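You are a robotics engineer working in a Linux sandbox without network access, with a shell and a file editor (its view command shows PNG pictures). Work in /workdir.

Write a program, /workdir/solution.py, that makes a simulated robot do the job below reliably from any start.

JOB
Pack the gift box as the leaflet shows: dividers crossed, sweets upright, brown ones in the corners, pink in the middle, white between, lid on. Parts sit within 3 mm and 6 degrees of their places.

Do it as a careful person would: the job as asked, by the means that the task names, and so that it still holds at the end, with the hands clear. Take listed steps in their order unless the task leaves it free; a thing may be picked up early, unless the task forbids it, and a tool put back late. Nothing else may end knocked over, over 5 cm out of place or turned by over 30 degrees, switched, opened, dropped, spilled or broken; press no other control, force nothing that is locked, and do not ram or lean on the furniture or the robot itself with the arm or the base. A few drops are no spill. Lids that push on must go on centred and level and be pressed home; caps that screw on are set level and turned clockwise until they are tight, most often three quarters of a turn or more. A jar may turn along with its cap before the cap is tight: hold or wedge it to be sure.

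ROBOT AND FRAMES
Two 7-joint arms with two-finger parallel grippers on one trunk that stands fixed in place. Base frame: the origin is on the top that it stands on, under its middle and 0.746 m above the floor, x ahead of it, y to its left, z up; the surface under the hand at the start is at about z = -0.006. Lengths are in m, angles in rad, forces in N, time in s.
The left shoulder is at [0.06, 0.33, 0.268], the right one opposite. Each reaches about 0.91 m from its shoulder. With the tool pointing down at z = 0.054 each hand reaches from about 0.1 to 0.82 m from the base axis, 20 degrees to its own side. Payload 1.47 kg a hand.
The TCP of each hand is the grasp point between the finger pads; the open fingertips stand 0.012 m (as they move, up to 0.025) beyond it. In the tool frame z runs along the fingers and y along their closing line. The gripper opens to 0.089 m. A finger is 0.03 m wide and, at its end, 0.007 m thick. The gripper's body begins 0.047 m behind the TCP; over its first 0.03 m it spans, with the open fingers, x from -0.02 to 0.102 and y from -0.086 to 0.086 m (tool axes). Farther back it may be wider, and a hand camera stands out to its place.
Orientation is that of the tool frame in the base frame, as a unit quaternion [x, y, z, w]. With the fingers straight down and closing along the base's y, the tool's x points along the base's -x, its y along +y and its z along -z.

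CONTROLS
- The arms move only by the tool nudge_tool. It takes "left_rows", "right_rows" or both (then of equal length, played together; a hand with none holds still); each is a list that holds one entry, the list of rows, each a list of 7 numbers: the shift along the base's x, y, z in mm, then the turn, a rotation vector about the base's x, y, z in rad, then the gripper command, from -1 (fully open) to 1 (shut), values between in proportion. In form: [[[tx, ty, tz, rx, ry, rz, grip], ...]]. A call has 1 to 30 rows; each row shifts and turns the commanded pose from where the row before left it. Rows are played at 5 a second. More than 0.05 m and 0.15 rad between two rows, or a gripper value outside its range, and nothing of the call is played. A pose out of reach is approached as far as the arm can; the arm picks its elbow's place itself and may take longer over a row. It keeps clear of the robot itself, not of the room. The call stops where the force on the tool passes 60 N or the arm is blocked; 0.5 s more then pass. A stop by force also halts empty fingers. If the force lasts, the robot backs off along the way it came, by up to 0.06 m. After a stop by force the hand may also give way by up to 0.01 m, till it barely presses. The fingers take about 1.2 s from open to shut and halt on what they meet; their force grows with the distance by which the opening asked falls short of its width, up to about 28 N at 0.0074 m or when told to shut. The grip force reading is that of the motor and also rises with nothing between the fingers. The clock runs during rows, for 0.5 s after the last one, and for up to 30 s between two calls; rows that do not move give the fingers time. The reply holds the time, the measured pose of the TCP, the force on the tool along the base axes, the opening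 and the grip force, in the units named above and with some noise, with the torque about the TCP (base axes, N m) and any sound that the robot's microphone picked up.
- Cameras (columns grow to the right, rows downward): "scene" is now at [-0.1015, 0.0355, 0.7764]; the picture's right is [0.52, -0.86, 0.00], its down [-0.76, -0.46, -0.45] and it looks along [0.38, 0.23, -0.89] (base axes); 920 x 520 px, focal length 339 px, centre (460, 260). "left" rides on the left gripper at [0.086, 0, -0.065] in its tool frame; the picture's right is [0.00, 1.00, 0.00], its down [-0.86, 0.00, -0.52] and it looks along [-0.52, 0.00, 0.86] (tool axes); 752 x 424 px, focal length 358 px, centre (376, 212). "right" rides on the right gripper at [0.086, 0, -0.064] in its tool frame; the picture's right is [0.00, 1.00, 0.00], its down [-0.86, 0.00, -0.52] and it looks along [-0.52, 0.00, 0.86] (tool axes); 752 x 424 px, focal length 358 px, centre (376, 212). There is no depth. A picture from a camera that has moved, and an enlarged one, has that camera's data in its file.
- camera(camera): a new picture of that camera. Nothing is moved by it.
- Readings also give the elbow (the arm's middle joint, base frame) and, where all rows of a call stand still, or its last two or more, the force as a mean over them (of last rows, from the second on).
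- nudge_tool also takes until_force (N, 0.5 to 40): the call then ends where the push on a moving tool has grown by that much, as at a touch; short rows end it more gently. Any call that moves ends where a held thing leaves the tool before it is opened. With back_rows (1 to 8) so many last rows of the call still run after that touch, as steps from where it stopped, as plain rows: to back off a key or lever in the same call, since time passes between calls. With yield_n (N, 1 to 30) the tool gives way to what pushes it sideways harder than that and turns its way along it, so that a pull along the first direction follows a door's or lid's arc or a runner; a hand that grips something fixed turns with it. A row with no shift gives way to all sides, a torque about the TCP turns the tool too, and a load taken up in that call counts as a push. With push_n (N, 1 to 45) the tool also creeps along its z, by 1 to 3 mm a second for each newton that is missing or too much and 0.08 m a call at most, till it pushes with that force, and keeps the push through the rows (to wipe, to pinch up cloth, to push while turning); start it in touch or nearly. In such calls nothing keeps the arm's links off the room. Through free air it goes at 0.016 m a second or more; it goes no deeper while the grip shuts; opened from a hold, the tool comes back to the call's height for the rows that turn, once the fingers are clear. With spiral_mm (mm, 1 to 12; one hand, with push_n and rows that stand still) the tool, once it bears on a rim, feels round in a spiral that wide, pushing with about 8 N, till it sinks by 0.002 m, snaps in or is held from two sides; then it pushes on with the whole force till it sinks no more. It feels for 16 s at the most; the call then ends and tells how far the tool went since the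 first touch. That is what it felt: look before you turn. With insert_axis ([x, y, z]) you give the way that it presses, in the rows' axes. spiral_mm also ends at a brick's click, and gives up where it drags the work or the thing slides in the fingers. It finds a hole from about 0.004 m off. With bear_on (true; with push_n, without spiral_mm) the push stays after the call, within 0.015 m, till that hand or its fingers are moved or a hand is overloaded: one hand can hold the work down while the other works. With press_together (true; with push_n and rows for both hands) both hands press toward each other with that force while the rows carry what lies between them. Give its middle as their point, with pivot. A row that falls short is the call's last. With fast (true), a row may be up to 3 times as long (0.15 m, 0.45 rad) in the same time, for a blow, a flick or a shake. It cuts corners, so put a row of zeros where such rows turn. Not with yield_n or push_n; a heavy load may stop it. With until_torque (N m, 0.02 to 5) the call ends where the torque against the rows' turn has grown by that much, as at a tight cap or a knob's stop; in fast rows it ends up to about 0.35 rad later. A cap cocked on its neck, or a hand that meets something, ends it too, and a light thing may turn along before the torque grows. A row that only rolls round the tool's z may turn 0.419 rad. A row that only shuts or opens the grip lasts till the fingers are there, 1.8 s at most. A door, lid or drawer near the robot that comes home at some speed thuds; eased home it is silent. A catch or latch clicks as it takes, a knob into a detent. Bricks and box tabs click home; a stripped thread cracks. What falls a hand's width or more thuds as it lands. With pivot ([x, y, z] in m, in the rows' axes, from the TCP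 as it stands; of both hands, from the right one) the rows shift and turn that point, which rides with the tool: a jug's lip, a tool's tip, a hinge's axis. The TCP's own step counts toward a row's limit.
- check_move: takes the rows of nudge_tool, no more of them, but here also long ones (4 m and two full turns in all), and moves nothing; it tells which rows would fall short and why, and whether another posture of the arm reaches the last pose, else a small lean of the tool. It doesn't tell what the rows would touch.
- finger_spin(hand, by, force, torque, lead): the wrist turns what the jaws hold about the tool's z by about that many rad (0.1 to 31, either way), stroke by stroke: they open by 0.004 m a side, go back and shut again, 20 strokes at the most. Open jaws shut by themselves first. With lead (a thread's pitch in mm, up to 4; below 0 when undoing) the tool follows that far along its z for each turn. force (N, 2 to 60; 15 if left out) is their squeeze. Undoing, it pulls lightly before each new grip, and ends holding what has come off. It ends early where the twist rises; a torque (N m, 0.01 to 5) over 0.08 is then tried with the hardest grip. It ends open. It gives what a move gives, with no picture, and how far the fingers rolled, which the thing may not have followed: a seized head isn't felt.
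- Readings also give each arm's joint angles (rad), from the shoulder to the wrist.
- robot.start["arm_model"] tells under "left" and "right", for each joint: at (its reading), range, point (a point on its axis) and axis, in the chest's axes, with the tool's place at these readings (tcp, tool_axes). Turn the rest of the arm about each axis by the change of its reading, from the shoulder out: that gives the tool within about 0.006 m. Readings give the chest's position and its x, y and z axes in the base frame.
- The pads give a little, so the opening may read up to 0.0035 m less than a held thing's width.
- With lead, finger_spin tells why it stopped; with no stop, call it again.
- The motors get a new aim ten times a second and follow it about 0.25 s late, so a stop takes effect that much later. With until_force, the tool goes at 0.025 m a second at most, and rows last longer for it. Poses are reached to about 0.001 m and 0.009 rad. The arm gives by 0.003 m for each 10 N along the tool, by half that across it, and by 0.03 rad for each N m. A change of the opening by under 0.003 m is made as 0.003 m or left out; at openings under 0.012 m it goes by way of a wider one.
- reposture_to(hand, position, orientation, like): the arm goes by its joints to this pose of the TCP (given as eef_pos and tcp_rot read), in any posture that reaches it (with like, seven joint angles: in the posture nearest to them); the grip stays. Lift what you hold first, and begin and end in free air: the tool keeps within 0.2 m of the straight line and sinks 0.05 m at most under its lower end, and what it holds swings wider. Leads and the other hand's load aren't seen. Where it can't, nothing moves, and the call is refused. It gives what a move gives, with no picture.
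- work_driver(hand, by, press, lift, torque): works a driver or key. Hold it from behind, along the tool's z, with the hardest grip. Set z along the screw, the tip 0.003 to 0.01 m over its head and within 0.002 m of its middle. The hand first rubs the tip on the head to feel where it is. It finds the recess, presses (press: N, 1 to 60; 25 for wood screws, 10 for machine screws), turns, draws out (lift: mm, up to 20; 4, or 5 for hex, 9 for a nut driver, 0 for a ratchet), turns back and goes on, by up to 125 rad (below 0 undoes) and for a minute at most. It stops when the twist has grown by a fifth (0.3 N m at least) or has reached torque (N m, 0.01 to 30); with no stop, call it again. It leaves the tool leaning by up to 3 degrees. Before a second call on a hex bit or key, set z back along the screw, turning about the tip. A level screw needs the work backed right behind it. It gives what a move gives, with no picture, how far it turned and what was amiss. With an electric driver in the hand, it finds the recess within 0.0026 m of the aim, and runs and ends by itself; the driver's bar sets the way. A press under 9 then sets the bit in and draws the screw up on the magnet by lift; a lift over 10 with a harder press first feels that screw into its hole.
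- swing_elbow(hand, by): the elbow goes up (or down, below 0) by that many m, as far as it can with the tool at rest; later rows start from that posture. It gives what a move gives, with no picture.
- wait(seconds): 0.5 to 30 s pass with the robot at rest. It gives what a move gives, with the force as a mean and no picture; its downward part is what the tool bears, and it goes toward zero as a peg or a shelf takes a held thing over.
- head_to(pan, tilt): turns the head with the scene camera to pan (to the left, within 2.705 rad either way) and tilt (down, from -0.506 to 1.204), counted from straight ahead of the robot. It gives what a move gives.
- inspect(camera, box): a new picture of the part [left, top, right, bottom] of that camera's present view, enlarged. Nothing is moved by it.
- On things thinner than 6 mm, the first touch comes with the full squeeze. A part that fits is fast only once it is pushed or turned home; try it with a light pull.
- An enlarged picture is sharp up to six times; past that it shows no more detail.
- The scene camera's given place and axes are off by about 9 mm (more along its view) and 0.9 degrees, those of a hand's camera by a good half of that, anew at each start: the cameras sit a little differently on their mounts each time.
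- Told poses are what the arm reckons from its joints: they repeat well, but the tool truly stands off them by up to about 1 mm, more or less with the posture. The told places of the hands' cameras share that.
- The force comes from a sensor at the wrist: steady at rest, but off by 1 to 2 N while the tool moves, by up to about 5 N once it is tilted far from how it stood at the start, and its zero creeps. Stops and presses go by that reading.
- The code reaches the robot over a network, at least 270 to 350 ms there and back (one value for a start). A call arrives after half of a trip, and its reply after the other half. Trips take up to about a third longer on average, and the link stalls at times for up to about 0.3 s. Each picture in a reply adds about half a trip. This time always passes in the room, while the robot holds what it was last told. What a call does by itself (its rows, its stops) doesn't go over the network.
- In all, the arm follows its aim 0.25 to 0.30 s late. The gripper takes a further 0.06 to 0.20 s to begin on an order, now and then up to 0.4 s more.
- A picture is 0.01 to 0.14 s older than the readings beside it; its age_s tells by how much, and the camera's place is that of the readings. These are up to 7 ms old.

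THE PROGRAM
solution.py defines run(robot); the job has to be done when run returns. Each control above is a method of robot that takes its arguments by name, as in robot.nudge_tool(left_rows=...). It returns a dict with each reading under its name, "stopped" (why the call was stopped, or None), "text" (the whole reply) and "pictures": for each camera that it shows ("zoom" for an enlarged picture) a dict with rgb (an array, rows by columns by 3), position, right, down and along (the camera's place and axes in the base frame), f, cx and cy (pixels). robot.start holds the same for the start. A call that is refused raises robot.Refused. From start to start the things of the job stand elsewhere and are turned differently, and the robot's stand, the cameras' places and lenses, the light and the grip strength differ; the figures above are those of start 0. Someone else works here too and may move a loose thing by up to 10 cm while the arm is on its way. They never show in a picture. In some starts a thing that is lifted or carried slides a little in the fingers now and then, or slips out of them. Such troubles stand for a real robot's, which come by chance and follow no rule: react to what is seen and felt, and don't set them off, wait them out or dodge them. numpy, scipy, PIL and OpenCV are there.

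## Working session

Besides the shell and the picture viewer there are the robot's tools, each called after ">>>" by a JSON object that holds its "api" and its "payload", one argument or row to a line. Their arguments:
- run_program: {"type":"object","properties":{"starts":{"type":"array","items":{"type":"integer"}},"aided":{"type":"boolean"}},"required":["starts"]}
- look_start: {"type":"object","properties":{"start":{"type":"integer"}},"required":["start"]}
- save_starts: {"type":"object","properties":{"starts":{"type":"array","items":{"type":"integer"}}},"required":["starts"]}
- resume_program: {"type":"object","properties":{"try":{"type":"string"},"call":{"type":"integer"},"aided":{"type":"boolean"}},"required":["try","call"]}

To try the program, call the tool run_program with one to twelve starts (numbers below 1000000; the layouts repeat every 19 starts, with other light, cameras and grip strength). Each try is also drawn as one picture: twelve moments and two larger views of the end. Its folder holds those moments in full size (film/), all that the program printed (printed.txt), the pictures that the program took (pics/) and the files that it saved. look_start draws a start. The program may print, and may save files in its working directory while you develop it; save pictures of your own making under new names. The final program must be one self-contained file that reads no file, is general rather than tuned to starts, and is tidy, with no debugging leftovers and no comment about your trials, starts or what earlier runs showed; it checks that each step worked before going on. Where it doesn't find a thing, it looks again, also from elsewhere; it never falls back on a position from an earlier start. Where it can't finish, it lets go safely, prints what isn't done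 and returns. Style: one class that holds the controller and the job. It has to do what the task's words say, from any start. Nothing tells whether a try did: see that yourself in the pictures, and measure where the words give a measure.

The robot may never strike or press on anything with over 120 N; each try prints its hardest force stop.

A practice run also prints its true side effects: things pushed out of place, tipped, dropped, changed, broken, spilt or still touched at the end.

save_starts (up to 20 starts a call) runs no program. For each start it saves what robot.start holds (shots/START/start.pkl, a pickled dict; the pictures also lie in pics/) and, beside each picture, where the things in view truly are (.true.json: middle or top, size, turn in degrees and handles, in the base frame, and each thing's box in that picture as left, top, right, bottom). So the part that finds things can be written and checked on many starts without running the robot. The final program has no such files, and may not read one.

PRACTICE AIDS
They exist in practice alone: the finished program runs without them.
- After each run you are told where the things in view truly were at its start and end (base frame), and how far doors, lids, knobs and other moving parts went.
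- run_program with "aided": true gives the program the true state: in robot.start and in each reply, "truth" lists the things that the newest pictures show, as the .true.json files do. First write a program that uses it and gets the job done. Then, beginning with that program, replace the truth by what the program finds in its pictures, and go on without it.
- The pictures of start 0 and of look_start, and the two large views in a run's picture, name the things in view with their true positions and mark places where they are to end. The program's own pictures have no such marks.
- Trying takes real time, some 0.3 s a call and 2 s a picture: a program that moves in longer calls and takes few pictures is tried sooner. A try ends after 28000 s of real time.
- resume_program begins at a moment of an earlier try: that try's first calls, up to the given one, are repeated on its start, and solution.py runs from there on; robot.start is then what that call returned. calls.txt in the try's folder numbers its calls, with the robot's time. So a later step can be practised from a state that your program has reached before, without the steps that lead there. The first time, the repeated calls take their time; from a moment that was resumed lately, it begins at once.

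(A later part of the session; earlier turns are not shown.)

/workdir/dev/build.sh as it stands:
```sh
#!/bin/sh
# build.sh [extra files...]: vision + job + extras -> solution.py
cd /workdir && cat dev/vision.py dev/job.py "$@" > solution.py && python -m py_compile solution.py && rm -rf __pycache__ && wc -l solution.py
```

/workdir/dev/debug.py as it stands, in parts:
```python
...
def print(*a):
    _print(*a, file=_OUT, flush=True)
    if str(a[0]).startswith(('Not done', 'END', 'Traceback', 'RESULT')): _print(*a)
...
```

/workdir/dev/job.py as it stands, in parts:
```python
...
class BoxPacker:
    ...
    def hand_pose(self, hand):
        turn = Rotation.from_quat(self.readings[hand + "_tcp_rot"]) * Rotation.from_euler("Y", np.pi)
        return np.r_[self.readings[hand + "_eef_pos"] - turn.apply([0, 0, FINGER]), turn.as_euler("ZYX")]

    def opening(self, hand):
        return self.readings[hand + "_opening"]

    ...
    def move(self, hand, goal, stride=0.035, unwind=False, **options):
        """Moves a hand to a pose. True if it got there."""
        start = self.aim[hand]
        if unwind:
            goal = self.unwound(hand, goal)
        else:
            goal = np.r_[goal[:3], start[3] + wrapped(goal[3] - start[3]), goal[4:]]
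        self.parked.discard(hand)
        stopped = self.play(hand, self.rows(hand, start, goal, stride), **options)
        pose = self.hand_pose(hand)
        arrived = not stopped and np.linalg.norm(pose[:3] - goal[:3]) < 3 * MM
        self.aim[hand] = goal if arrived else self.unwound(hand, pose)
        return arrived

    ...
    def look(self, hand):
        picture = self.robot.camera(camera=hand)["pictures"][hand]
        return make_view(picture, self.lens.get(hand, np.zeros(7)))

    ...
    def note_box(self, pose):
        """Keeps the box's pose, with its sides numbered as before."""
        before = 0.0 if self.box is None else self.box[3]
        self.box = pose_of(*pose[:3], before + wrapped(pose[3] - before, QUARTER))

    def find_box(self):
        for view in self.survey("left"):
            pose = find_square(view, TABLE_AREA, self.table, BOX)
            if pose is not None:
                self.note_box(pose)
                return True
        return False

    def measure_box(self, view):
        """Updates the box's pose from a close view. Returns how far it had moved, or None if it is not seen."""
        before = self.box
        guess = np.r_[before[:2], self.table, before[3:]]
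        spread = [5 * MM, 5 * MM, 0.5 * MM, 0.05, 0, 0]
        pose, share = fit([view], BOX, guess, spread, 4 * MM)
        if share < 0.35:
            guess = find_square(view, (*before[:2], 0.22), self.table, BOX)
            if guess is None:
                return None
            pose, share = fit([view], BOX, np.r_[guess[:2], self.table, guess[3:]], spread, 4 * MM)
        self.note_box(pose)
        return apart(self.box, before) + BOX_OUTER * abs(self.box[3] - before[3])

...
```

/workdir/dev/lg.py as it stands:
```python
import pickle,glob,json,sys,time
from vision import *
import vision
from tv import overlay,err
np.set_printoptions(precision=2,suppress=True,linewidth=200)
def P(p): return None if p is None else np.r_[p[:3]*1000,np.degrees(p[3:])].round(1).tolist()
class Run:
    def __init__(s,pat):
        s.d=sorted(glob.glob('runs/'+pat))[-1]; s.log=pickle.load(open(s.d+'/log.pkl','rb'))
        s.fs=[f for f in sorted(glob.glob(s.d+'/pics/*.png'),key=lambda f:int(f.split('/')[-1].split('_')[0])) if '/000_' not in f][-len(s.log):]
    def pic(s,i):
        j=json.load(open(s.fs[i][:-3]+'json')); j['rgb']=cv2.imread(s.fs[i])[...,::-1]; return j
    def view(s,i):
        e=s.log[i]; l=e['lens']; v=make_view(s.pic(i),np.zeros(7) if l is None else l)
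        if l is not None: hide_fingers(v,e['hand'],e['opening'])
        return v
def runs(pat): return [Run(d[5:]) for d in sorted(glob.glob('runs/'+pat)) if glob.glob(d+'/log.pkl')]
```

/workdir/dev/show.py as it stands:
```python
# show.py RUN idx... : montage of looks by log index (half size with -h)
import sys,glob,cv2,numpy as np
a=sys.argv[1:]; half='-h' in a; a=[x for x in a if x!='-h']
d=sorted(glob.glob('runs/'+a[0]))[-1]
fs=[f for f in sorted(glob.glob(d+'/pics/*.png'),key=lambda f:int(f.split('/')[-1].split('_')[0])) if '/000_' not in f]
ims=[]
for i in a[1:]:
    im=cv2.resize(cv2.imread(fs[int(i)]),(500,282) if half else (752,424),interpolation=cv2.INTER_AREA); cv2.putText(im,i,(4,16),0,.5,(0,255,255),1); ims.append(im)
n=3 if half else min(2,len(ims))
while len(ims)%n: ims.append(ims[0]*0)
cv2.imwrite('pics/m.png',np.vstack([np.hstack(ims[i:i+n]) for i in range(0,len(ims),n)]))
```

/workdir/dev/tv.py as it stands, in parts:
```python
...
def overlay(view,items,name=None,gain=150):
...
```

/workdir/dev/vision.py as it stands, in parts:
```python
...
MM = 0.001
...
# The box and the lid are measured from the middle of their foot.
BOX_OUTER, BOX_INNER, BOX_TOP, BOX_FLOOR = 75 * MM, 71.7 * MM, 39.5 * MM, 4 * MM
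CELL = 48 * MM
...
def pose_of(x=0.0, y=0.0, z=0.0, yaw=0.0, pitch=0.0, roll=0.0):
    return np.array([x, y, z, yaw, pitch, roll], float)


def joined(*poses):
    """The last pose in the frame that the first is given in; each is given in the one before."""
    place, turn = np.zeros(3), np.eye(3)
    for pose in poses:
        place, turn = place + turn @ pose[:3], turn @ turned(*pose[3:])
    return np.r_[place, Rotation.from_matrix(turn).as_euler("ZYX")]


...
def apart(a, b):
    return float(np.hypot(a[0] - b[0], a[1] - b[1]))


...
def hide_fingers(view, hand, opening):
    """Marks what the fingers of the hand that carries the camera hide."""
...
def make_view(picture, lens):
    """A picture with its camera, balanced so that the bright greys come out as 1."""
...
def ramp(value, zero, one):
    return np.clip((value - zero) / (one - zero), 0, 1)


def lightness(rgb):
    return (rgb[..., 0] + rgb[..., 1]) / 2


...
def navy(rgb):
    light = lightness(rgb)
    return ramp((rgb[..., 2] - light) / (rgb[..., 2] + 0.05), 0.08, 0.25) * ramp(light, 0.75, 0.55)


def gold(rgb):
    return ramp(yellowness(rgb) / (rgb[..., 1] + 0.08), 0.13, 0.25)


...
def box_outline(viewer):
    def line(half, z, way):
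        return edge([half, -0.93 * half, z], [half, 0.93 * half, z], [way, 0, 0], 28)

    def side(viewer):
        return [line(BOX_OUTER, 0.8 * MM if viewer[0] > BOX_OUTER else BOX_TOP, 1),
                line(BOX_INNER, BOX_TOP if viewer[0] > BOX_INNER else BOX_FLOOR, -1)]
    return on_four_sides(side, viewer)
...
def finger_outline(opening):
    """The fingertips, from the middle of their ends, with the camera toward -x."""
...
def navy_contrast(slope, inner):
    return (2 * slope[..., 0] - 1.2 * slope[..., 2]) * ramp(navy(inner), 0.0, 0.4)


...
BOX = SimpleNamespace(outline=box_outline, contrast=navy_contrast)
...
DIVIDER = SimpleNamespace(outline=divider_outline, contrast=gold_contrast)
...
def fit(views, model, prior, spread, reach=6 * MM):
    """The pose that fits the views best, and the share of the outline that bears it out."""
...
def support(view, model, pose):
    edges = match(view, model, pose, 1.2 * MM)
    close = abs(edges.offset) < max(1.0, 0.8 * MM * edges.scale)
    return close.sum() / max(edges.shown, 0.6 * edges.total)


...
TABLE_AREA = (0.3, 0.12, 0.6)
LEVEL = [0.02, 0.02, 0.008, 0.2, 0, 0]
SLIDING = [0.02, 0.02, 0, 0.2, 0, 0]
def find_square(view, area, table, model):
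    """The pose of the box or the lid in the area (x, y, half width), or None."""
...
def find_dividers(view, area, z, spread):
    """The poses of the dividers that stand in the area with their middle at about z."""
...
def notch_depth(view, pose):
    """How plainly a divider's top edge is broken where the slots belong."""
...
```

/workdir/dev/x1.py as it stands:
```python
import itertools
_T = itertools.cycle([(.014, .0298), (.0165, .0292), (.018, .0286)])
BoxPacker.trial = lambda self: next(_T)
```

```bash
cd /workdir && python - <<'E'
s=open('dev/vision.py').read()
s=s.replace("line(BOX_OUTER, 0.8 * MM if viewer[0] > BOX_OUTER else BOX_TOP, 1)","line(BOX_OUTER, 0 if viewer[0] > BOX_OUTER else BOX_TOP, 1)").replace("line(BOX_INNER, BOX_TOP if viewer","line(BOX_INNER, BOX_TOP - 1.2 * MM if viewer").replace("71.7 * MM","71.8 * MM")
s=s.replace("    return (2 * slope[..., 0] - 1.2 * slope[..., 2]) * ramp(navy(inner), 0.0, 0.4)","""    cool = ramp(inner[..., 0] / (inner[..., 2] + 0.02), 1.35, 1.1) * ramp(lightness(inner), 0.75, 0.55)
    return (2 * slope[..., 0] - 1.2 * slope[..., 2]) * cool""")
open('dev/vision.py','w').write(s)
s=open('dev/job.py').read()
s=s.replace("< 3 * MM\n        self.aim","< 6 * MM\n        self.aim")
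s=s.replace("        return make_view(picture, self.lens.get(hand, np.zeros(7)))","""        view = make_view(picture, self.lens.get(hand, np.zeros(7)))
        if hand in self.lens:
            hide_fingers(view, self.hand_pose(hand), self.opening(hand))
        return view""")
a=s.index('        before = self.box\n        guess'); b=s.index('        self.note_box(pose)\n        return apart')
s=s[:a]+'''        before = self.box
        guesses = [before, find_square(view, (*before[:2], 0.22), self.table, BOX)]
        pose, share = max((fit([view], BOX, np.r_[guess[:2], self.table, guess[3:]],
                               [5 * MM, 5 * MM, 0.5 * MM, 0.05, 0, 0], 4 * MM)
                           for guess in guesses if guess is not None), key=lambda result: result[1])
        if share < 0.35:
            return None
'''+s[b:]
open('dev/job.py','w').write(s)
E
cat > dev/q.py <<'E'
from lg import *
r=Run('009_start5'); ims=[]
for i,e in enumerate(r.log):
    for name,prior,res,o,ax in e.get('fits',[]):
        if name=='BOX':
            v=r.view(i); p,sh=fit([v],BOX,prior,[5 * MM, 5 * MM, 0.5 * MM, 0.05, 0, 0],.004); q=find_square(v,(*p[:2],.22),p[2],BOX)
            print(i,e['cam'][0],*P(p)[:3],round(sh,2),None if q is None else round(apart(p,q)*1000),end=' | ')
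    if e['cam']=='scene':
        v=r.view(i); q=find_square(v,TABLE_AREA,0,BOX); print('scene',None if q is None else round(support(v,BOX,q),2),end=' | ')
E
python dev/q.py; python dev/tc.py | grep -v runs | cut -d'x' -f2
echo "BoxPacker.trial = lambda self: (.013, .0293)" > dev/x1.py; dev/build.sh dev/debug.py dev/x1.py
```

```text
scene 0.95 | scene 0.95 | 11 l 306.9 49.7 -1.1 0.89 0 | 12 l 307.1 49.4 -0.9 0.89 0 | scene 0.94 | 19 l 307.3 49.6 -1.5 0.89 0 | 20 l 307.5 49.4 -1.2 0.9 0 | scene 0.93 | 27 l 308.1 49.3 -1.4 0.86 0 | 28 l 308.3 49.5 -1.4 0.87 0 | scene 0.92 | 35 l 308.3 48.8 -1.4 0.87 0 | 36 l 308.4 49.0 -1.3 0.86 0 | scene 0.92 | 44 r 309.1 49.2 -0.5 0.83 0 | 45 r 309.2 49.1 -0.9 0.86 0 | 47 r 309.0 49.0 -0.7 0.88 0 | scene 0.92 | 53 r 309.3 48.4 -0.6 0.84 0 | 54 r 309.1 48.4 -0.6 0.77 None | 56 r 309.0 48.3 -0.4 0.81 0 | scene 0.92 | 62 r 308.9 49.0 -0.6 0.83 0 | 63 r 309.3 49.0 -0.7 0.71 0 | 65 r 308.9 48.9 -0.8 0.83 0 | scene 0.9 | 71 l 308.6 49.3 -1.5 0.76 0 | 72 l 308.8 49.3 -1.3 0.73 None | 74 l 309.0 49.1 -1.5 0.74 0 | scene 0.89 | scene 0.89 | 81 r 308.9 49.0 -0.6 0.79 0 | 82 r 308.8 48.7 -0.7 0.69 0 | 84 r 309.0 49.0 -0.5 0.82 0 | scene 0.88 | 90 l 308.4 49.1 -1.4 0.78 0 | 91 l 308.3 49.2 -1.5 0.71 0 | 93 l 308.6 49.0 -1.5 0.79 0 | scene 0.86 | 99 r 309.2 49.2 -0.2 0.84 0 | 100 r 309.3 49.1 -0.3 0.76 0 | scene 0.86 | 106 r 309.4 49.0 -0.3 0.8 0 | 107 r 309.6 49.2 -0.3 0.77 0 |  [ 1.2 -0.1  0.4  0.1] [ 1.2 -0.1  0.4  0.1] 0.73 [0.81, 0.8, 0.73] 0.3
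 [ 1.  -0.6  0.4 -0. ] [-0.  -0.6  0.4 -0. ] 0.69 [0.91, 0.77, 0.69] 0.3
 [ 0.6  0.  -0.3 -0.3] [ 0.6  0.  -0.3 -0.3] 0.01 [0.01, 0.89, 0.76] 0.3
 [-0.3 -0.1 -0.3  0.1] [-0.3 -0.1 -0.3  0.1] 0.77 [0.91, 0.88, 0.77] 0.3
 [ 1.1 -0.7 -0.7 -0.1] [ 0.1 -0.7 -0.7 -0.1] 0.75 [0.9, 0.78, 0.75] 0.3
 [ 0.1  0.8 -0.6 -0.2] [ 0.1  0.8 -0.6 -0.2] 0.75 [0.93, 0.8, 0.75] 0.3
 [ 1.2 -1.  -0.4 -0. ] [ 0.2 -1.  -0.4 -0. ] 0.78 [0.89, 0.78, 0.78] 0.3
 [ 1.  -0.4  0.5  0.1] [0.  0.6 0.5 0.1] 0.43 [0.81, 0.68, 0.43] 0.3
 [ 1.  -0.3  0.1  0.1] [ 1.  -0.3  0.1  0.1] 0.76 [0.79, 0.8, 0.76] 0.3
 [ 0.6 -0.  -0.3  0. ] [-0.4 -0.  -0.3  0. ] 0.7 [0.81, 0.77, 0.7] 0.3
 [0.6 0.4 0.  0.2] [0.6 0.4 0.  0.2] 0.78 [0.89, 0.8, 0.78] 0.3
 [ 0.   0.2 -0.3  0.1] [-1.   0.2 -0.3  0.1] 0.78 [0.9, 0.8, 0.78] 0.3
 [ 0.5  0.1  0.7 -0.3] [ 0.5  0.1  0.7 -0.3] 0.75 [0.92, 0.78, 0.75] 0.3
 [ 0.1 -0.3  0.5 -0.4] [ 0.1 -0.3  0.5 -0.4] 0.76 [0.89, 0.78, 0.76] 0.3
1084 solution.py
```

>>> {"api": "run_program", "payload": {
  "starts": [1,3,9,13,14,18],
  "aided": true
}}

```text
start 1: the program ran to its end; ended at 193 s after 78 calls; force stops 0; side effects: none; picture: runs/010_start1/film.png
truly, at the start (base frame, m): 
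truly, at the end (base frame, m): gift box middle [0.267, 0.053, 0.016], turned -4.0 degrees; gold divider middle [0.19, 0.249, 0.013], turned -94.0 degrees; gold divider middle [0.291, 0.05, 0.011], turned -94.0 degrees; gold divider middle [0.28, 0.244, 0.013], turned -94.0 degrees; gold divider middle [0.324, 0.241, 0.013], turned -94.0 degrees; chocolate sweet middle [0.199, -0.113, 0.015], turned 138.0 degrees; chocolate sweet middle [0.191, -0.176, 0.015], turned -175.0 degrees; chocolate sweet middle [0.183, -0.24, 0.015], turned -128.0 degrees; chocolate sweet middle [0.263, -0.121, 0.015], turned -81.0 degrees; coconut sweet middle [0.255, -0.184, 0.015], turned -34.0 degrees; coconut sweet middle [0.247, -0.248, 0.015], turned 13.0 degrees; coconut sweet middle [0.326, -0.128, 0.015], turned 60.0 degrees; coconut sweet middle [0.318, -0.192, 0.015], turned 107.0 degrees; strawberry sweet middle [0.31, -0.255, 0.015], turned 154.0 degrees; gift box lid middle [0.464, 0.441, 0.016], turned 77.0 degrees; spiked wheel middle [0.334, -0.941, 0.003], turned -21.0 degrees
Not done: divider with its slots up, divider with its slots down, divider with its slots down, pink sweet, white sweet, white sweet, white sweet, white sweet, brown sweet, brown sweet, brown sweet, brown sweet, lid
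END t 192.4 calls 78

start 3: the program ran to its end; ended at 864 s after 471 calls; force stops 0; side effects: none; picture: runs/010_start3/film.png
truly, at the start (base frame, m): 
truly, at the end (base frame, m): gift box middle [0.365, 0.002, 0.018], turned 101.0 degrees; gold divider middle [0.342, -0.003, 0.013], turned -79.0 degrees; gold divider middle [0.389, 0.006, 0.013], turned -79.0 degrees; gold divider middle [0.36, 0.025, 0.013], turned -169.0 degrees; gold divider middle [0.37, -0.022, 0.013], turned -169.0 degrees; chocolate sweet middle [0.423, -0.036, 0.018], turned 146.0 degrees; chocolate sweet middle [0.404, 0.059, 0.018], turned -121.0 degrees; chocolate sweet middle [0.326, -0.053, 0.018], turned -117.0 degrees; chocolate sweet middle [0.311, 0.04, 0.018], turned -74.0 degrees; coconut sweet middle [0.411, 0.013, 0.018], turned -25.0 degrees; coconut sweet middle [0.374, -0.046, 0.018], turned -24.0 degrees; coconut sweet middle [0.357, 0.047, 0.018], turned 25.0 degrees; coconut sweet middle [0.316, -0.005, 0.018], turned 117.0 degrees; strawberry sweet middle [0.364, 0.002, 0.018], turned 116.0 degrees; gift box lid middle [0.366, 0.002, 0.043], turned -79.0 degrees; birthday candle middle [0.211, 0.987, 0.043], turned -84.0 degrees
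RESULT pink (0, 0) 0.013 0.0293 [-0.98 -0.04] 1.0
RESULT white (0, 1) 0.013 0.0293 [ 0.11 -1.77] 0.9
RESULT white (1, 0) 0.013 0.0293 [-0.8   2.07] 1.0
RESULT white (-1, 0) 0.013 0.0293 [-1.83  3.87] 0.7333333333333333
RESULT white (0, -1) 0.013 0.0293 [-0.9 -0.7] 1.0
RESULT brown (1, 1) 0.013 0.0293 [0.54 0.92] 0.85
RESULT brown (-1, 1) 0.013 0.0293 [1.28 0.95] 0.5166666666666667
RESULT brown (1, -1) 0.013 0.0293 [ 1.58 -0.53] 0.7833333333333333
RESULT brown (-1, -1) 0.013 0.0293 [-1.04  2.11] 0.6166666666666667
END t 863.8 calls 471

start 9: the program ran to its end; ended at 63 s after 26 calls; force stops 0; side effects: none; picture: runs/010_start9/film.png
truly, at the start (base frame, m): 
truly, at the end (base frame, m): 
Not done: calibrate the right camera, calibrate the left camera, divider with its slots up, divider with its slots up, divider with its slots down, divider with its slots down, pink sweet, white sweet, white sweet, white sweet, white sweet, brown sweet, brown sweet, brown sweet, brown sweet, lid
END t 62.8 calls 26

start 13: the program ran to its end; ended at 796 s after 445 calls; force stops 0; side effects: none; picture: runs/010_start13/film.png
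truly, at the start (base frame, m): 
truly, at the end (base frame, m): gift box middle [0.386, -0.035, 0.015], turned 97.0 degrees; gold divider middle [0.362, -0.038, 0.01], turned -83.0 degrees; gold divider middle [0.409, -0.032, 0.01], turned -83.0 degrees; gold divider middle [0.383, -0.011, 0.01], turned 7.0 degrees; gold divider middle [0.388, -0.059, 0.01], turned 7.0 degrees; chocolate sweet middle [0.428, 0.018, 0.015], turned -156.0 degrees; chocolate sweet middle [0.334, 0.006, 0.015], turned -154.0 degrees; chocolate sweet middle [0.344, -0.088, 0.015], turned -151.0 degrees; chocolate sweet middle [0.441, -0.077, 0.015], turned -59.0 degrees; coconut sweet middle [0.339, -0.041, 0.015], turned 32.0 degrees; coconut sweet middle [0.38, 0.011, 0.015], turned -10.0 degrees; coconut sweet middle [0.435, -0.029, 0.015], turned 82.0 degrees; coconut sweet middle [0.391, -0.083, 0.015], turned 82.0 degrees; strawberry sweet middle [0.384, -0.035, 0.015], turned 130.0 degrees; gift box lid middle [0.234, 0.38, 0.016], turned -86.0 degrees; birthday candle middle [0.228, 0.961, 0.04], turned -85.0 degrees
RESULT pink (0, 0) 0.013 0.0293 [-1.14  0.42] 1.0
RESULT white (0, 1) 0.013 0.0293 [-0.14 -1.29] 0.9
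RESULT white (1, 0) 0.013 0.0293 [2.18 0.33] 0.9666666666666667
RESULT white (-1, 0) 0.013 0.0293 [ 0.77 -0.53] 0.9166666666666666
RESULT white (0, -1) 0.013 0.0293 [ 0.05 -0.94] 1.0
RESULT brown (1, 1) 0.013 0.0293 [ 0.99 -0.36] 0.8
RESULT brown (-1, 1) 0.013 0.0293 [-3.87  3.43] 0.43333333333333335
RESULT brown (1, -1) 0.013 0.0293 [ 1.37 -0.54] 0.85
RESULT brown (-1, -1) 0.013 0.0293 [-2.77 -0.64] 0.48333333333333334
Not done: lid
END t 786.0 calls 445

start 14: the program ran to its end; ended at 122 s after 42 calls; force stops 0; side effects: none; picture: runs/010_start14/film.png
truly, at the start (base frame, m): 
truly, at the end (base frame, m): 
Not done: divider with its slots up, divider with its slots up, divider with its slots down, divider with its slots down, pink sweet, white sweet, white sweet, white sweet, white sweet, brown sweet, brown sweet, brown sweet, brown sweet, lid
END t 122.0 calls 42

start 18: the program ran to its end; ended at 185 s after 71 calls; force stops 0; side effects: none; picture: runs/010_start18/film.png
truly, at the start (base frame, m): 
truly, at the end (base frame, m): gift box middle [0.334, 0.046, 0.019], turned -76.0 degrees; gold divider middle [0.198, 0.246, 0.016], turned -94.0 degrees; gold divider middle [0.357, 0.052, 0.014], turned -76.0 degrees; gold divider middle [0.288, 0.24, 0.016], turned -94.0 degrees; gold divider middle [0.333, 0.237, 0.016], turned -94.0 degrees; chocolate sweet middle [0.244, -0.112, 0.018], turned 122.0 degrees; chocolate sweet middle [0.219, -0.171, 0.018], turned 169.0 degrees; chocolate sweet middle [0.194, -0.23, 0.018], turned -144.0 degrees; chocolate sweet middle [0.303, -0.137, 0.018], turned -97.0 degrees; coconut sweet middle [0.278, -0.196, 0.018], turned -50.0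 degrees; coconut sweet middle [0.253, -0.255, 0.018], turned -3.0 degrees; coconut sweet middle [0.362, -0.162, 0.018], turned 44.0 degrees; coconut sweet middle [0.337, -0.221, 0.018], turned 91.0 degrees; strawberry sweet middle [0.312, -0.28, 0.018], turned 138.0 degrees; gift box lid middle [0.5, 0.484, 0.019], turned -141.0 degrees; spiked wheel middle [0.216, -0.918, 0.006], turned -27.0 degrees
Not done: divider with its slots up, divider with its slots down, divider with its slots down, pink sweet, white sweet, white sweet, white sweet, white sweet, brown sweet, brown sweet, brown sweet, brown sweet, lid
END t 184.8 calls 71
```

```bash
cd /workdir && cat > dev/dbg.sh <<'E'
#!/bin/sh
sed 's/, 0.0, 0.0\]/]/g; s/,//g; s/\.0\b//g' $(ls -d /workdir/runs/$1 | tail -1)/debug.txt
E
chmod +x dev/dbg.sh; for s in 1 9 14 18; do echo == $s; dev/dbg.sh 010_start$s | grep -v "Not done\|>> pick\|>> find" | tail -n 16; done; echo == 13; dev/dbg.sh 010_start13 | sed -n '/put_lid/,$p' | tail -n 22;  echo == 3; dev/dbg.sh 010_start3 | sed -n '/put_lid/,$p'
```

```text
== 1
   look 18 call 65 scene survey
  plan right [195.7 248.6 12.6 266.3] [0 0 0 0] [-24 0 15 270]
>> home_in [] call 66 t 143.5
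   SHORT call 68 right [195.7 248.6 70.6 -93.7] [378.5 124.9 90.6 -97.1 0.1 -0.2]
<< FAILED home_in call 68
<< FAILED pick_divider call 68
<< FAILED pack_divider call 68
>> pack_divider [True] call 68 t 157.4
   look 19 call 72 scene survey
  plan right [195.8 248.7 12.6 266.3] [0 0 0 0] [-24 0 15 270]
>> home_in [] call 73 t 167.7
   SHORT call 75 right [195.8 248.7 70.6 -93.7] [377 125.1 90.6 -97.1 0.1 0.6]
<< FAILED home_in call 75
<< FAILED pick_divider call 75
<< FAILED pack_divider call 75
END t 192.4 calls 78
== 9
   look 0 call 6 scene survey
>> calibrate ['right'] call 6 t 14.4
   look 1 call 9 right calibrate
   look 2 call 11 right calibrate
   look 3 call 15 right calibrate
    lens [5.9 -3.3 -0.8 -0.2 0.2 0.1] -0.0064 [300.3 18.3 -11.4 15.8] 0.4
<< FAILED calibrate call 15
>> calibrate ['right'] call 15 t 36.7
   look 4 call 18 right calibrate
   look 5 call 20 right calibrate
   look 6 call 24 right calibrate
    lens [5.3 -3.2 -1 -0.1 0.4 -0.4] -0.0045 [300.1 18.2 -11.3 16.3] 0.38333333333333336
<< FAILED calibrate call 24
END t 62.8 calls 26
== 14
  plan left [202.8 175.3 9.9 102.4] [0 0 0 0] [24 0 15 90]
>> home_in [] call 30 t 77.1
   look 8 call 32 left home_in
   look 9 call 34 left home_in
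<< FAILED home_in call 34
<< FAILED pick_divider call 34
<< FAILED pack_divider call 34
>> pack_divider [True] call 34 t 90.8
   look 10 call 37 scene survey
  plan left [292.4 379.9 9.9 321.1] [0 0 0 0] [24 0 15 270]
>> home_in [] call 38 t 99.6
   look 11 call 40 left home_in
<< FAILED home_in call 40
<< FAILED pick_divider call 40
<< FAILED pack_divider call 40
END t 122 calls 42
== 18
  plan right [191.6 248.7 16.1 265.4] [0 0 0 0] [-24 0 15 270]
>> home_in [] call 59 t 134.4
   SHORT call 61 right [191.6 248.7 74.1 -94.6] [376.4 123.7 91 -98.1 -0.1 -0.1]
<< FAILED home_in call 61
<< FAILED pick_divider call 61
<< FAILED pack_divider call 61
>> pack_divider [True] call 61 t 149.8
   look 16 call 65 scene survey
  plan right [518.3 127 16.1 -3.1] [0 0 0 0] [-24 0 15 270]
>> home_in [] call 66 t 160.2
   SHORT call 68 right [518.3 127 74.1 -3.1] [546 76.1 79.1 -8 -0.1 0]
<< FAILED home_in call 68
<< FAILED pick_divider call 68
<< FAILED pack_divider call 68
   SHORT call 69 right [546 76.1 129.1 -8 -0.1 0] [546.8 74.5 91.7 -8.1 -0.1 0]
END t 184.8 calls 71
== 13
>> put_lid [] call 416 t 775.1
>> find_lid [] call 416 t 775.1
   look 120 call 420 scene survey
<< FAILED choose call 432
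<< FAILED put_lid call 432
>> put_lid [] call 432 t 786
>> find_lid [] call 432 t 786
   look 121 call 433 scene survey
<< FAILED choose call 445
<< FAILED put_lid call 445
Not done: lid
END t 786 calls 445
== 3
>> put_lid [] call 438 t 787.7
>> find_lid [] call 438 t 787.7
   look 120 call 441 scene survey
  plan left [229.8 504.4 -1.7 304.7] [0 0 22.5 0] [0 0 39.5 0]
   look 121 call 444 left put_lid
    fit <genexpr> BOX [365.6 1.6 -1.7 11.2] d [-0.1 -0.2 -0 0] 0.78
    fit <genexpr> BOX [365.6 1.6 -1.7 11.2] d [0 0 -0 0] 0.78
>> home_in [] call 444 t 804.9
   look 122 call 447 left home_in
   look 123 call 449 left home_in
    settle [-0 -0.8 -0.4 0.7 -0.1 -0.1]
   look 124 call 455 left put_lid
   look 125 call 459 left put_lid
    fit put_lid LID [-0.3 -0 -22 -7.3 0.1 0.3] d [0.3 -0.5 0.3 -6.6 0 0.2] 0.95
    settle [-0.1 0.2 0.6 0.3 0.1 0.1]
   touch call 464 [0.3 -0.8 9] [0.2 -0.5 0.7] [0.06 0.01 -0.01]
lid depth -15.998633145473049 [0.2 -0.5 0.7] [0.06 0.01 -0.01]
   touch call 465 [0.4 0.1 8.6] [-1 1.2 3.7] [0 0.08 -0.07]
lid depth -16.398633145473045 [-1 1.2 3.7] [0 0.08 -0.07]
   look 126 call 466 left put_lid
   look 127 call 470 left put_lid
END t 863.8 calls 471
```

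View /workdir/runs/010_start18/film.png

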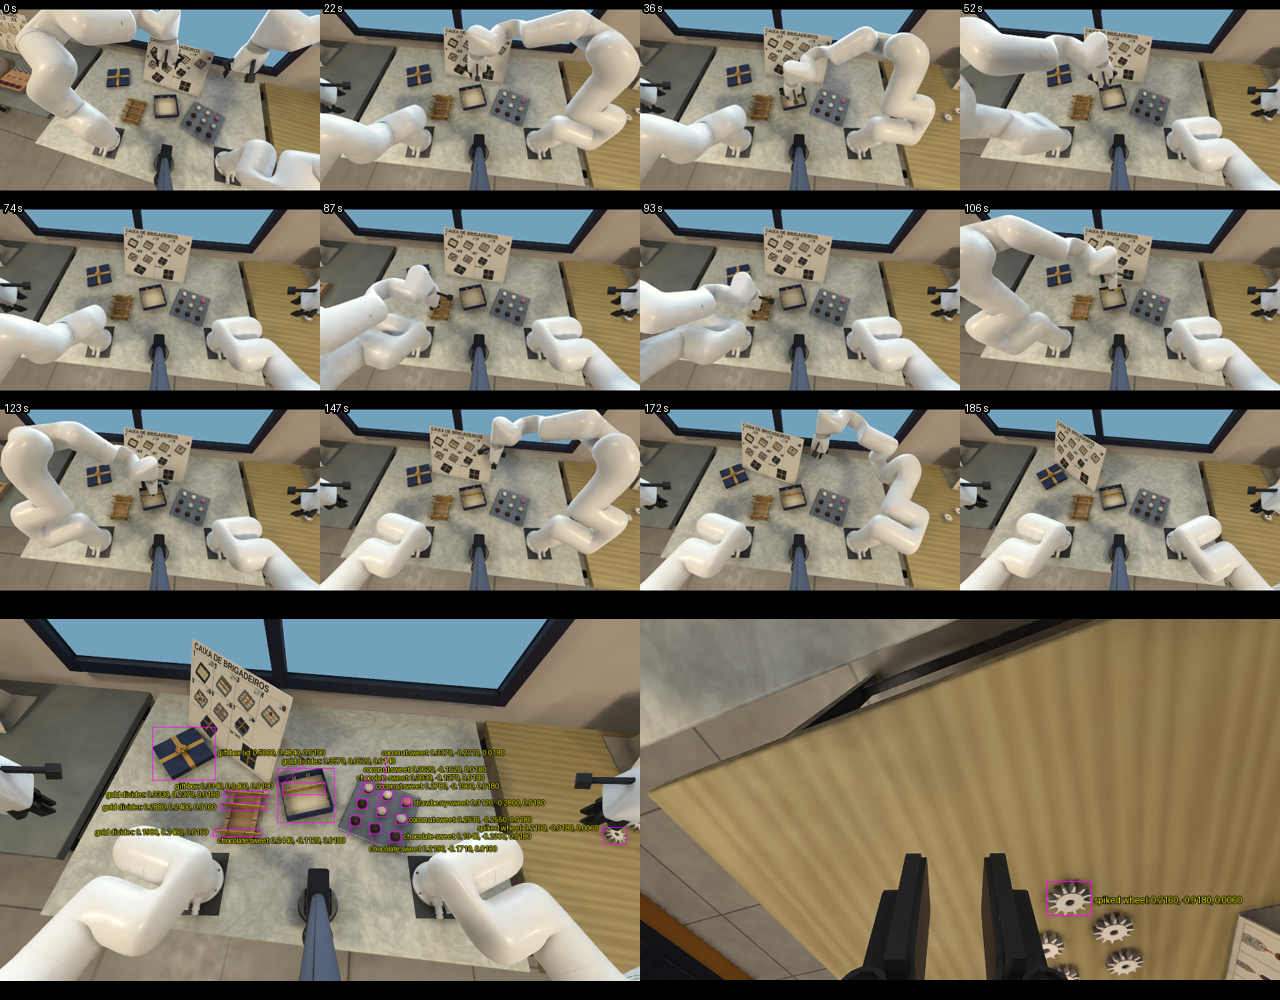

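```bash
cd /workdir && sed -n '58,62p;68,69p' runs/010_start18/calls.txt | cut -c1-300; python dev/show.py 010_start9 3 -h; cp pics/m.png pics/a.png; python dev/show.py 010_start14 7 9 10 -h; cp pics/m.png pics/b.png; python dev/show.py 010_start13 120 -h; python - <<'E'
import cv2,numpy as np
a,b,c=[cv2.imread('/workdir/pics/%s.png'%k) for k in 'abm']
a[:,500:1000]=c[:,:500]; cv2.imwrite('/workdir/pics/m.png',np.vstack([a,b]))
E
```

```text
58 134.8 s inspect
59 140.3 s check_move
60 147.2 s nudge_tool
61 149.8 s nudge_tool
62 151.3 s nudge_tool
68 174.3 s nudge_tool
69 175.6 s nudge_tool
```

View /workdir/pics/m.png

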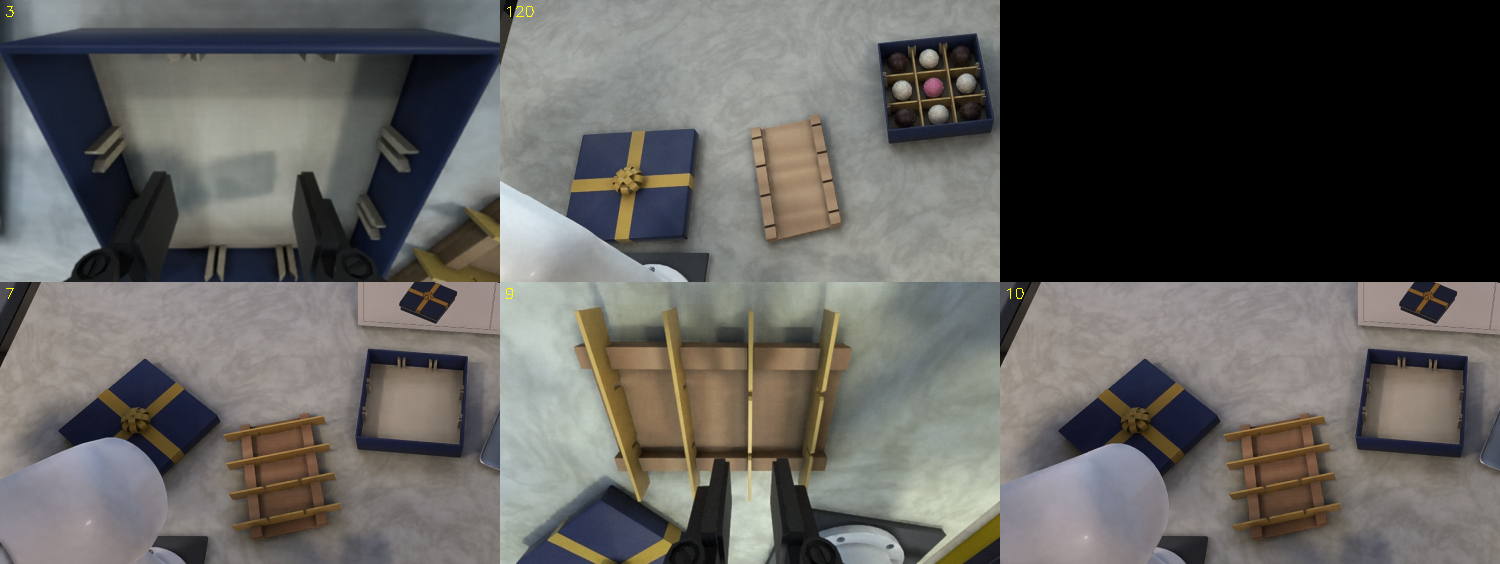

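```bash
cd /workdir && cat > dev/q.py <<'E'
from lg import *
r=Run('010_start9'); vs=[r.view(i) for i in(1,2,3)]; e=r.log[3]
F=joined(e['hand'],pose_of(z=.0039)); jaws = SimpleNamespace(outline=lambda viewer: finger_outline(e['opening']), contrast=black_contrast)
t,sh=fit(vs[-1:], jaws, F, [5 * MM] * 3 + [0.012, 0, 0], 10 * MM); print(P(t-F),sh)
a=overlay(vs[-1],[(jaws,F),(jaws,t)],gain=200)
r=Run('010_start14'); v=r.view(9); e=r.log[9]
D=find_dividers(v,(*e['hand'][:2],.14),e['table']+.017,SLIDING); print([(P(d)[:4],round(support(v,DIVIDER,d),2),round(float(notch_depth(v,d)),2)) for d in D])
b=overlay(v,[(DIVIDER,d) for d in D],gain=200)
v=r.view(10); D=find_dividers(v,TABLE_AREA,e['table']+.017,LEVEL); print([(P(d)[:4],round(support(v,DIVIDER,d),2),round(float(notch_depth(v,d)),2)) for d in D])
c=cv2.resize(overlay(v,[(DIVIDER,d) for d in D],gain=200),(752,424))
d=np.repeat((gold(r.view(9).rgb)*255).astype(np.uint8)[...,None],3,2)
cv2.imwrite('pics/m.png',np.vstack([np.hstack([a,b]),np.hstack([c,d])])[...,::-1])
E
python dev/q.py
```

```text
[4.9, -5.2, 0.4, -0.1, 0.0, 0.0] 0.38333333333333336
[([296.5, 189.7, 9.9, 103.4], np.float64(0.88), 0.03), ([164.1, 158.4, 9.9, 103.3], np.float64(0.84), 1.14), ([252.5, 179.6, 9.9, 103.4], np.float64(0.81), 0.05)]
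[([158.0, 165.1, 15.8, 102.4], np.float64(0.9), 1.13), ([202.7, 175.3, 14.1, 102.4], np.float64(0.9), 1.14), ([246.8, 185.5, 14.0, 102.3], np.float64(0.9), 0.02), ([290.9, 195.4, 14.0, 102.2], np.float64(0.9), 0.03), ([292.4, 379.9, 37.1, 141.1], np.float64(0.53), 0.24)]
```

View /workdir/pics/m.png

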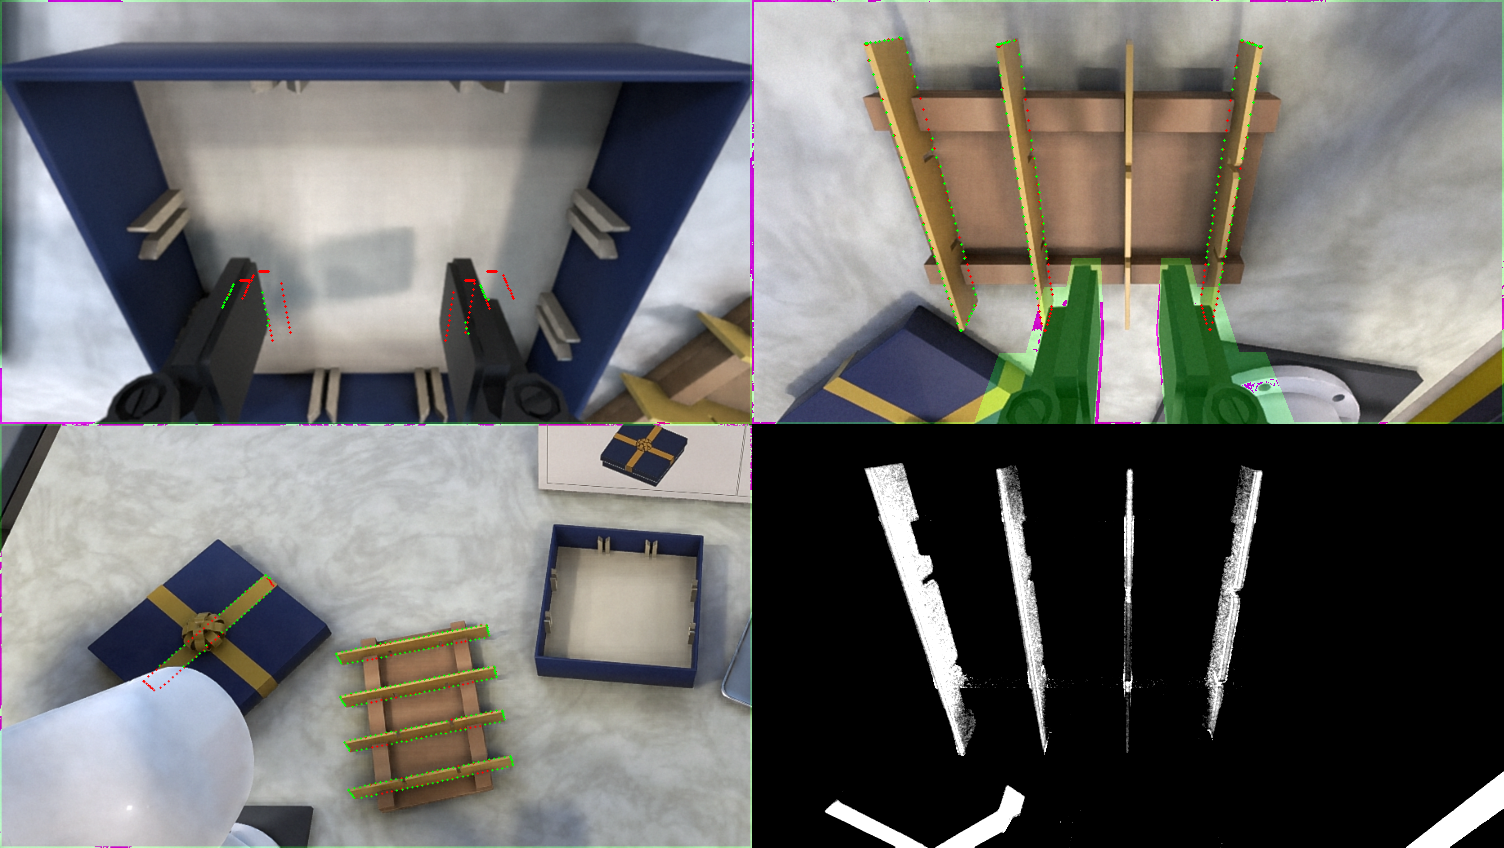

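```bash
cd /workdir && for s in 3 13; do dev/dbg.sh 010_start$s | grep "^grip\|^release\|RESULT\|plan\|fit pack_sweet" | tail -n 64 | sed 's/fit pack_sweet//; s/0.013 0.0293//' | awk '/plan/{printf "\n%s y%s ",$2,$10; k=0; next} /^grip/{printf "%s ",$0; next} /^release/{printf "rel %s ",$3;next} /RESULT/{printf "%s",substr($0,8,42);next} {k++; if(k==2) printf "held %s %s %s d%s %s %s ",$2,$3,$4,$(NF-4),$(NF-3),$(NF-2)}'; done
```

```text
right y0] grip  0.0297 1.6 held [0.6 -0.5 2.8 d[1.2 -0.5 -0.8 rel 0.9 pink (0 0)  [-0.98 -0.04] 1
right y180] grip  0.0312 5.9 held [-0 -0.2 4.4 d[-0.6 -0.2 0.2 rel 5.8 white (0 1)  [ 0.11 -1.77] 0.9
left y0] grip  0.0321 6.1 held [1.5 -0.2 3.9 d[0.8 -0.2 0.3 rel 6 white (1 0)  [-0.8   2.07] 1
left y180] grip  0.0312 3.1 held [2.2 -0.1 3.3 d[2.1 -0.1 0.1 rel 3.1 white (-1 0)  [-1.83  3.87] 0.733333333333
right y0] grip  0.0321 5.5 held [-0.4 -0 4.6 d[-0.5 -0 0.4 rel 5.9 white (0 -1)  [-0.9 -0.7] 1
left y0] grip  0.0315 4 held [8.4 -0.4 4.5 d[-0.3 -0.4 0.3 rel 4.2 brown (1 1)  [0.54 0.92] 0.85
right y180] grip  0.0312 4.1 held [-8 -0.1 4 d[0.4 -0.1 0.1 rel 3.9 brown (-1 1)  [1.28 0.95] 0.51666666666666
right y0] grip  0.0312 6 held [8 -0.2 3.7 d[-0.6 -0.2 0.1 rel 5 brown (1 -1)  [ 1.58 -0.53] 0.783333333333
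left y180] grip  0.0324 6.5 held [-9.9 -0.7 4.6 d[-0.6 -0.7 0.3 rel 5.9 brown (-1 -1)  [-1.04  2.11] 0.61666666666
left y0] 
left y0] 
right y0] grip  0.0308 3.1 held [1.5 0.4 3.6 d[1 0.4 -0.9 rel 3.3 pink (0 0)  [-1.14  0.42] 1
right y180] grip  0.0308 2.7 held [-0.2 0.3 4 d[-0.3 0.3 0.3 rel 2.7 white (0 1)  [-0.14 -1.29] 0.9
left y0] grip  0.0304 2.1 held [-0.7 0.3 2.6 d[-0.2 0.3 -0.2 rel 2 white (1 0)  [2.18 0.33] 0.966666666666666
right y180] grip  0.0313 2.9 held [-0.9 0.2 3.2 d[-0.6 0.2 -0.4 rel 3 white (-1 0)  [ 0.77 -0.53] 0.916666666666
right y0] grip  0.0304 2.3 held [0.5 -0.1 3 d[0.3 -0.1 -0.7 rel 2.5 white (0 -1)  [ 0.05 -0.94] 1
left y0] grip  0.032 5 held [8.9 0.4 4.9 d[-0.3 0.4 0.6 rel 5 brown (1 1)  [ 0.99 -0.36] 0.8
right y180] grip  0.0308 2.7 held [-8.6 0.4 3.2 d[0 0.4 -0.2 rel 2.6 brown (-1 1)  [-3.87  3.43] 0.433333333333
right y0] grip  0.0308 2.6 held [9.5 0.2 3.6 d[0.1 0.2 -0.1 rel 3.1 brown (1 -1)  [ 1.37 -0.54] 0.85
left y180] grip  0.0313 3.7 held [-9.9 0.2 3.9 d[-1.2 0.2 0.6 rel 3.5 brown (-1 -1)  [-2.77 -0.64] 0.48333333333
```

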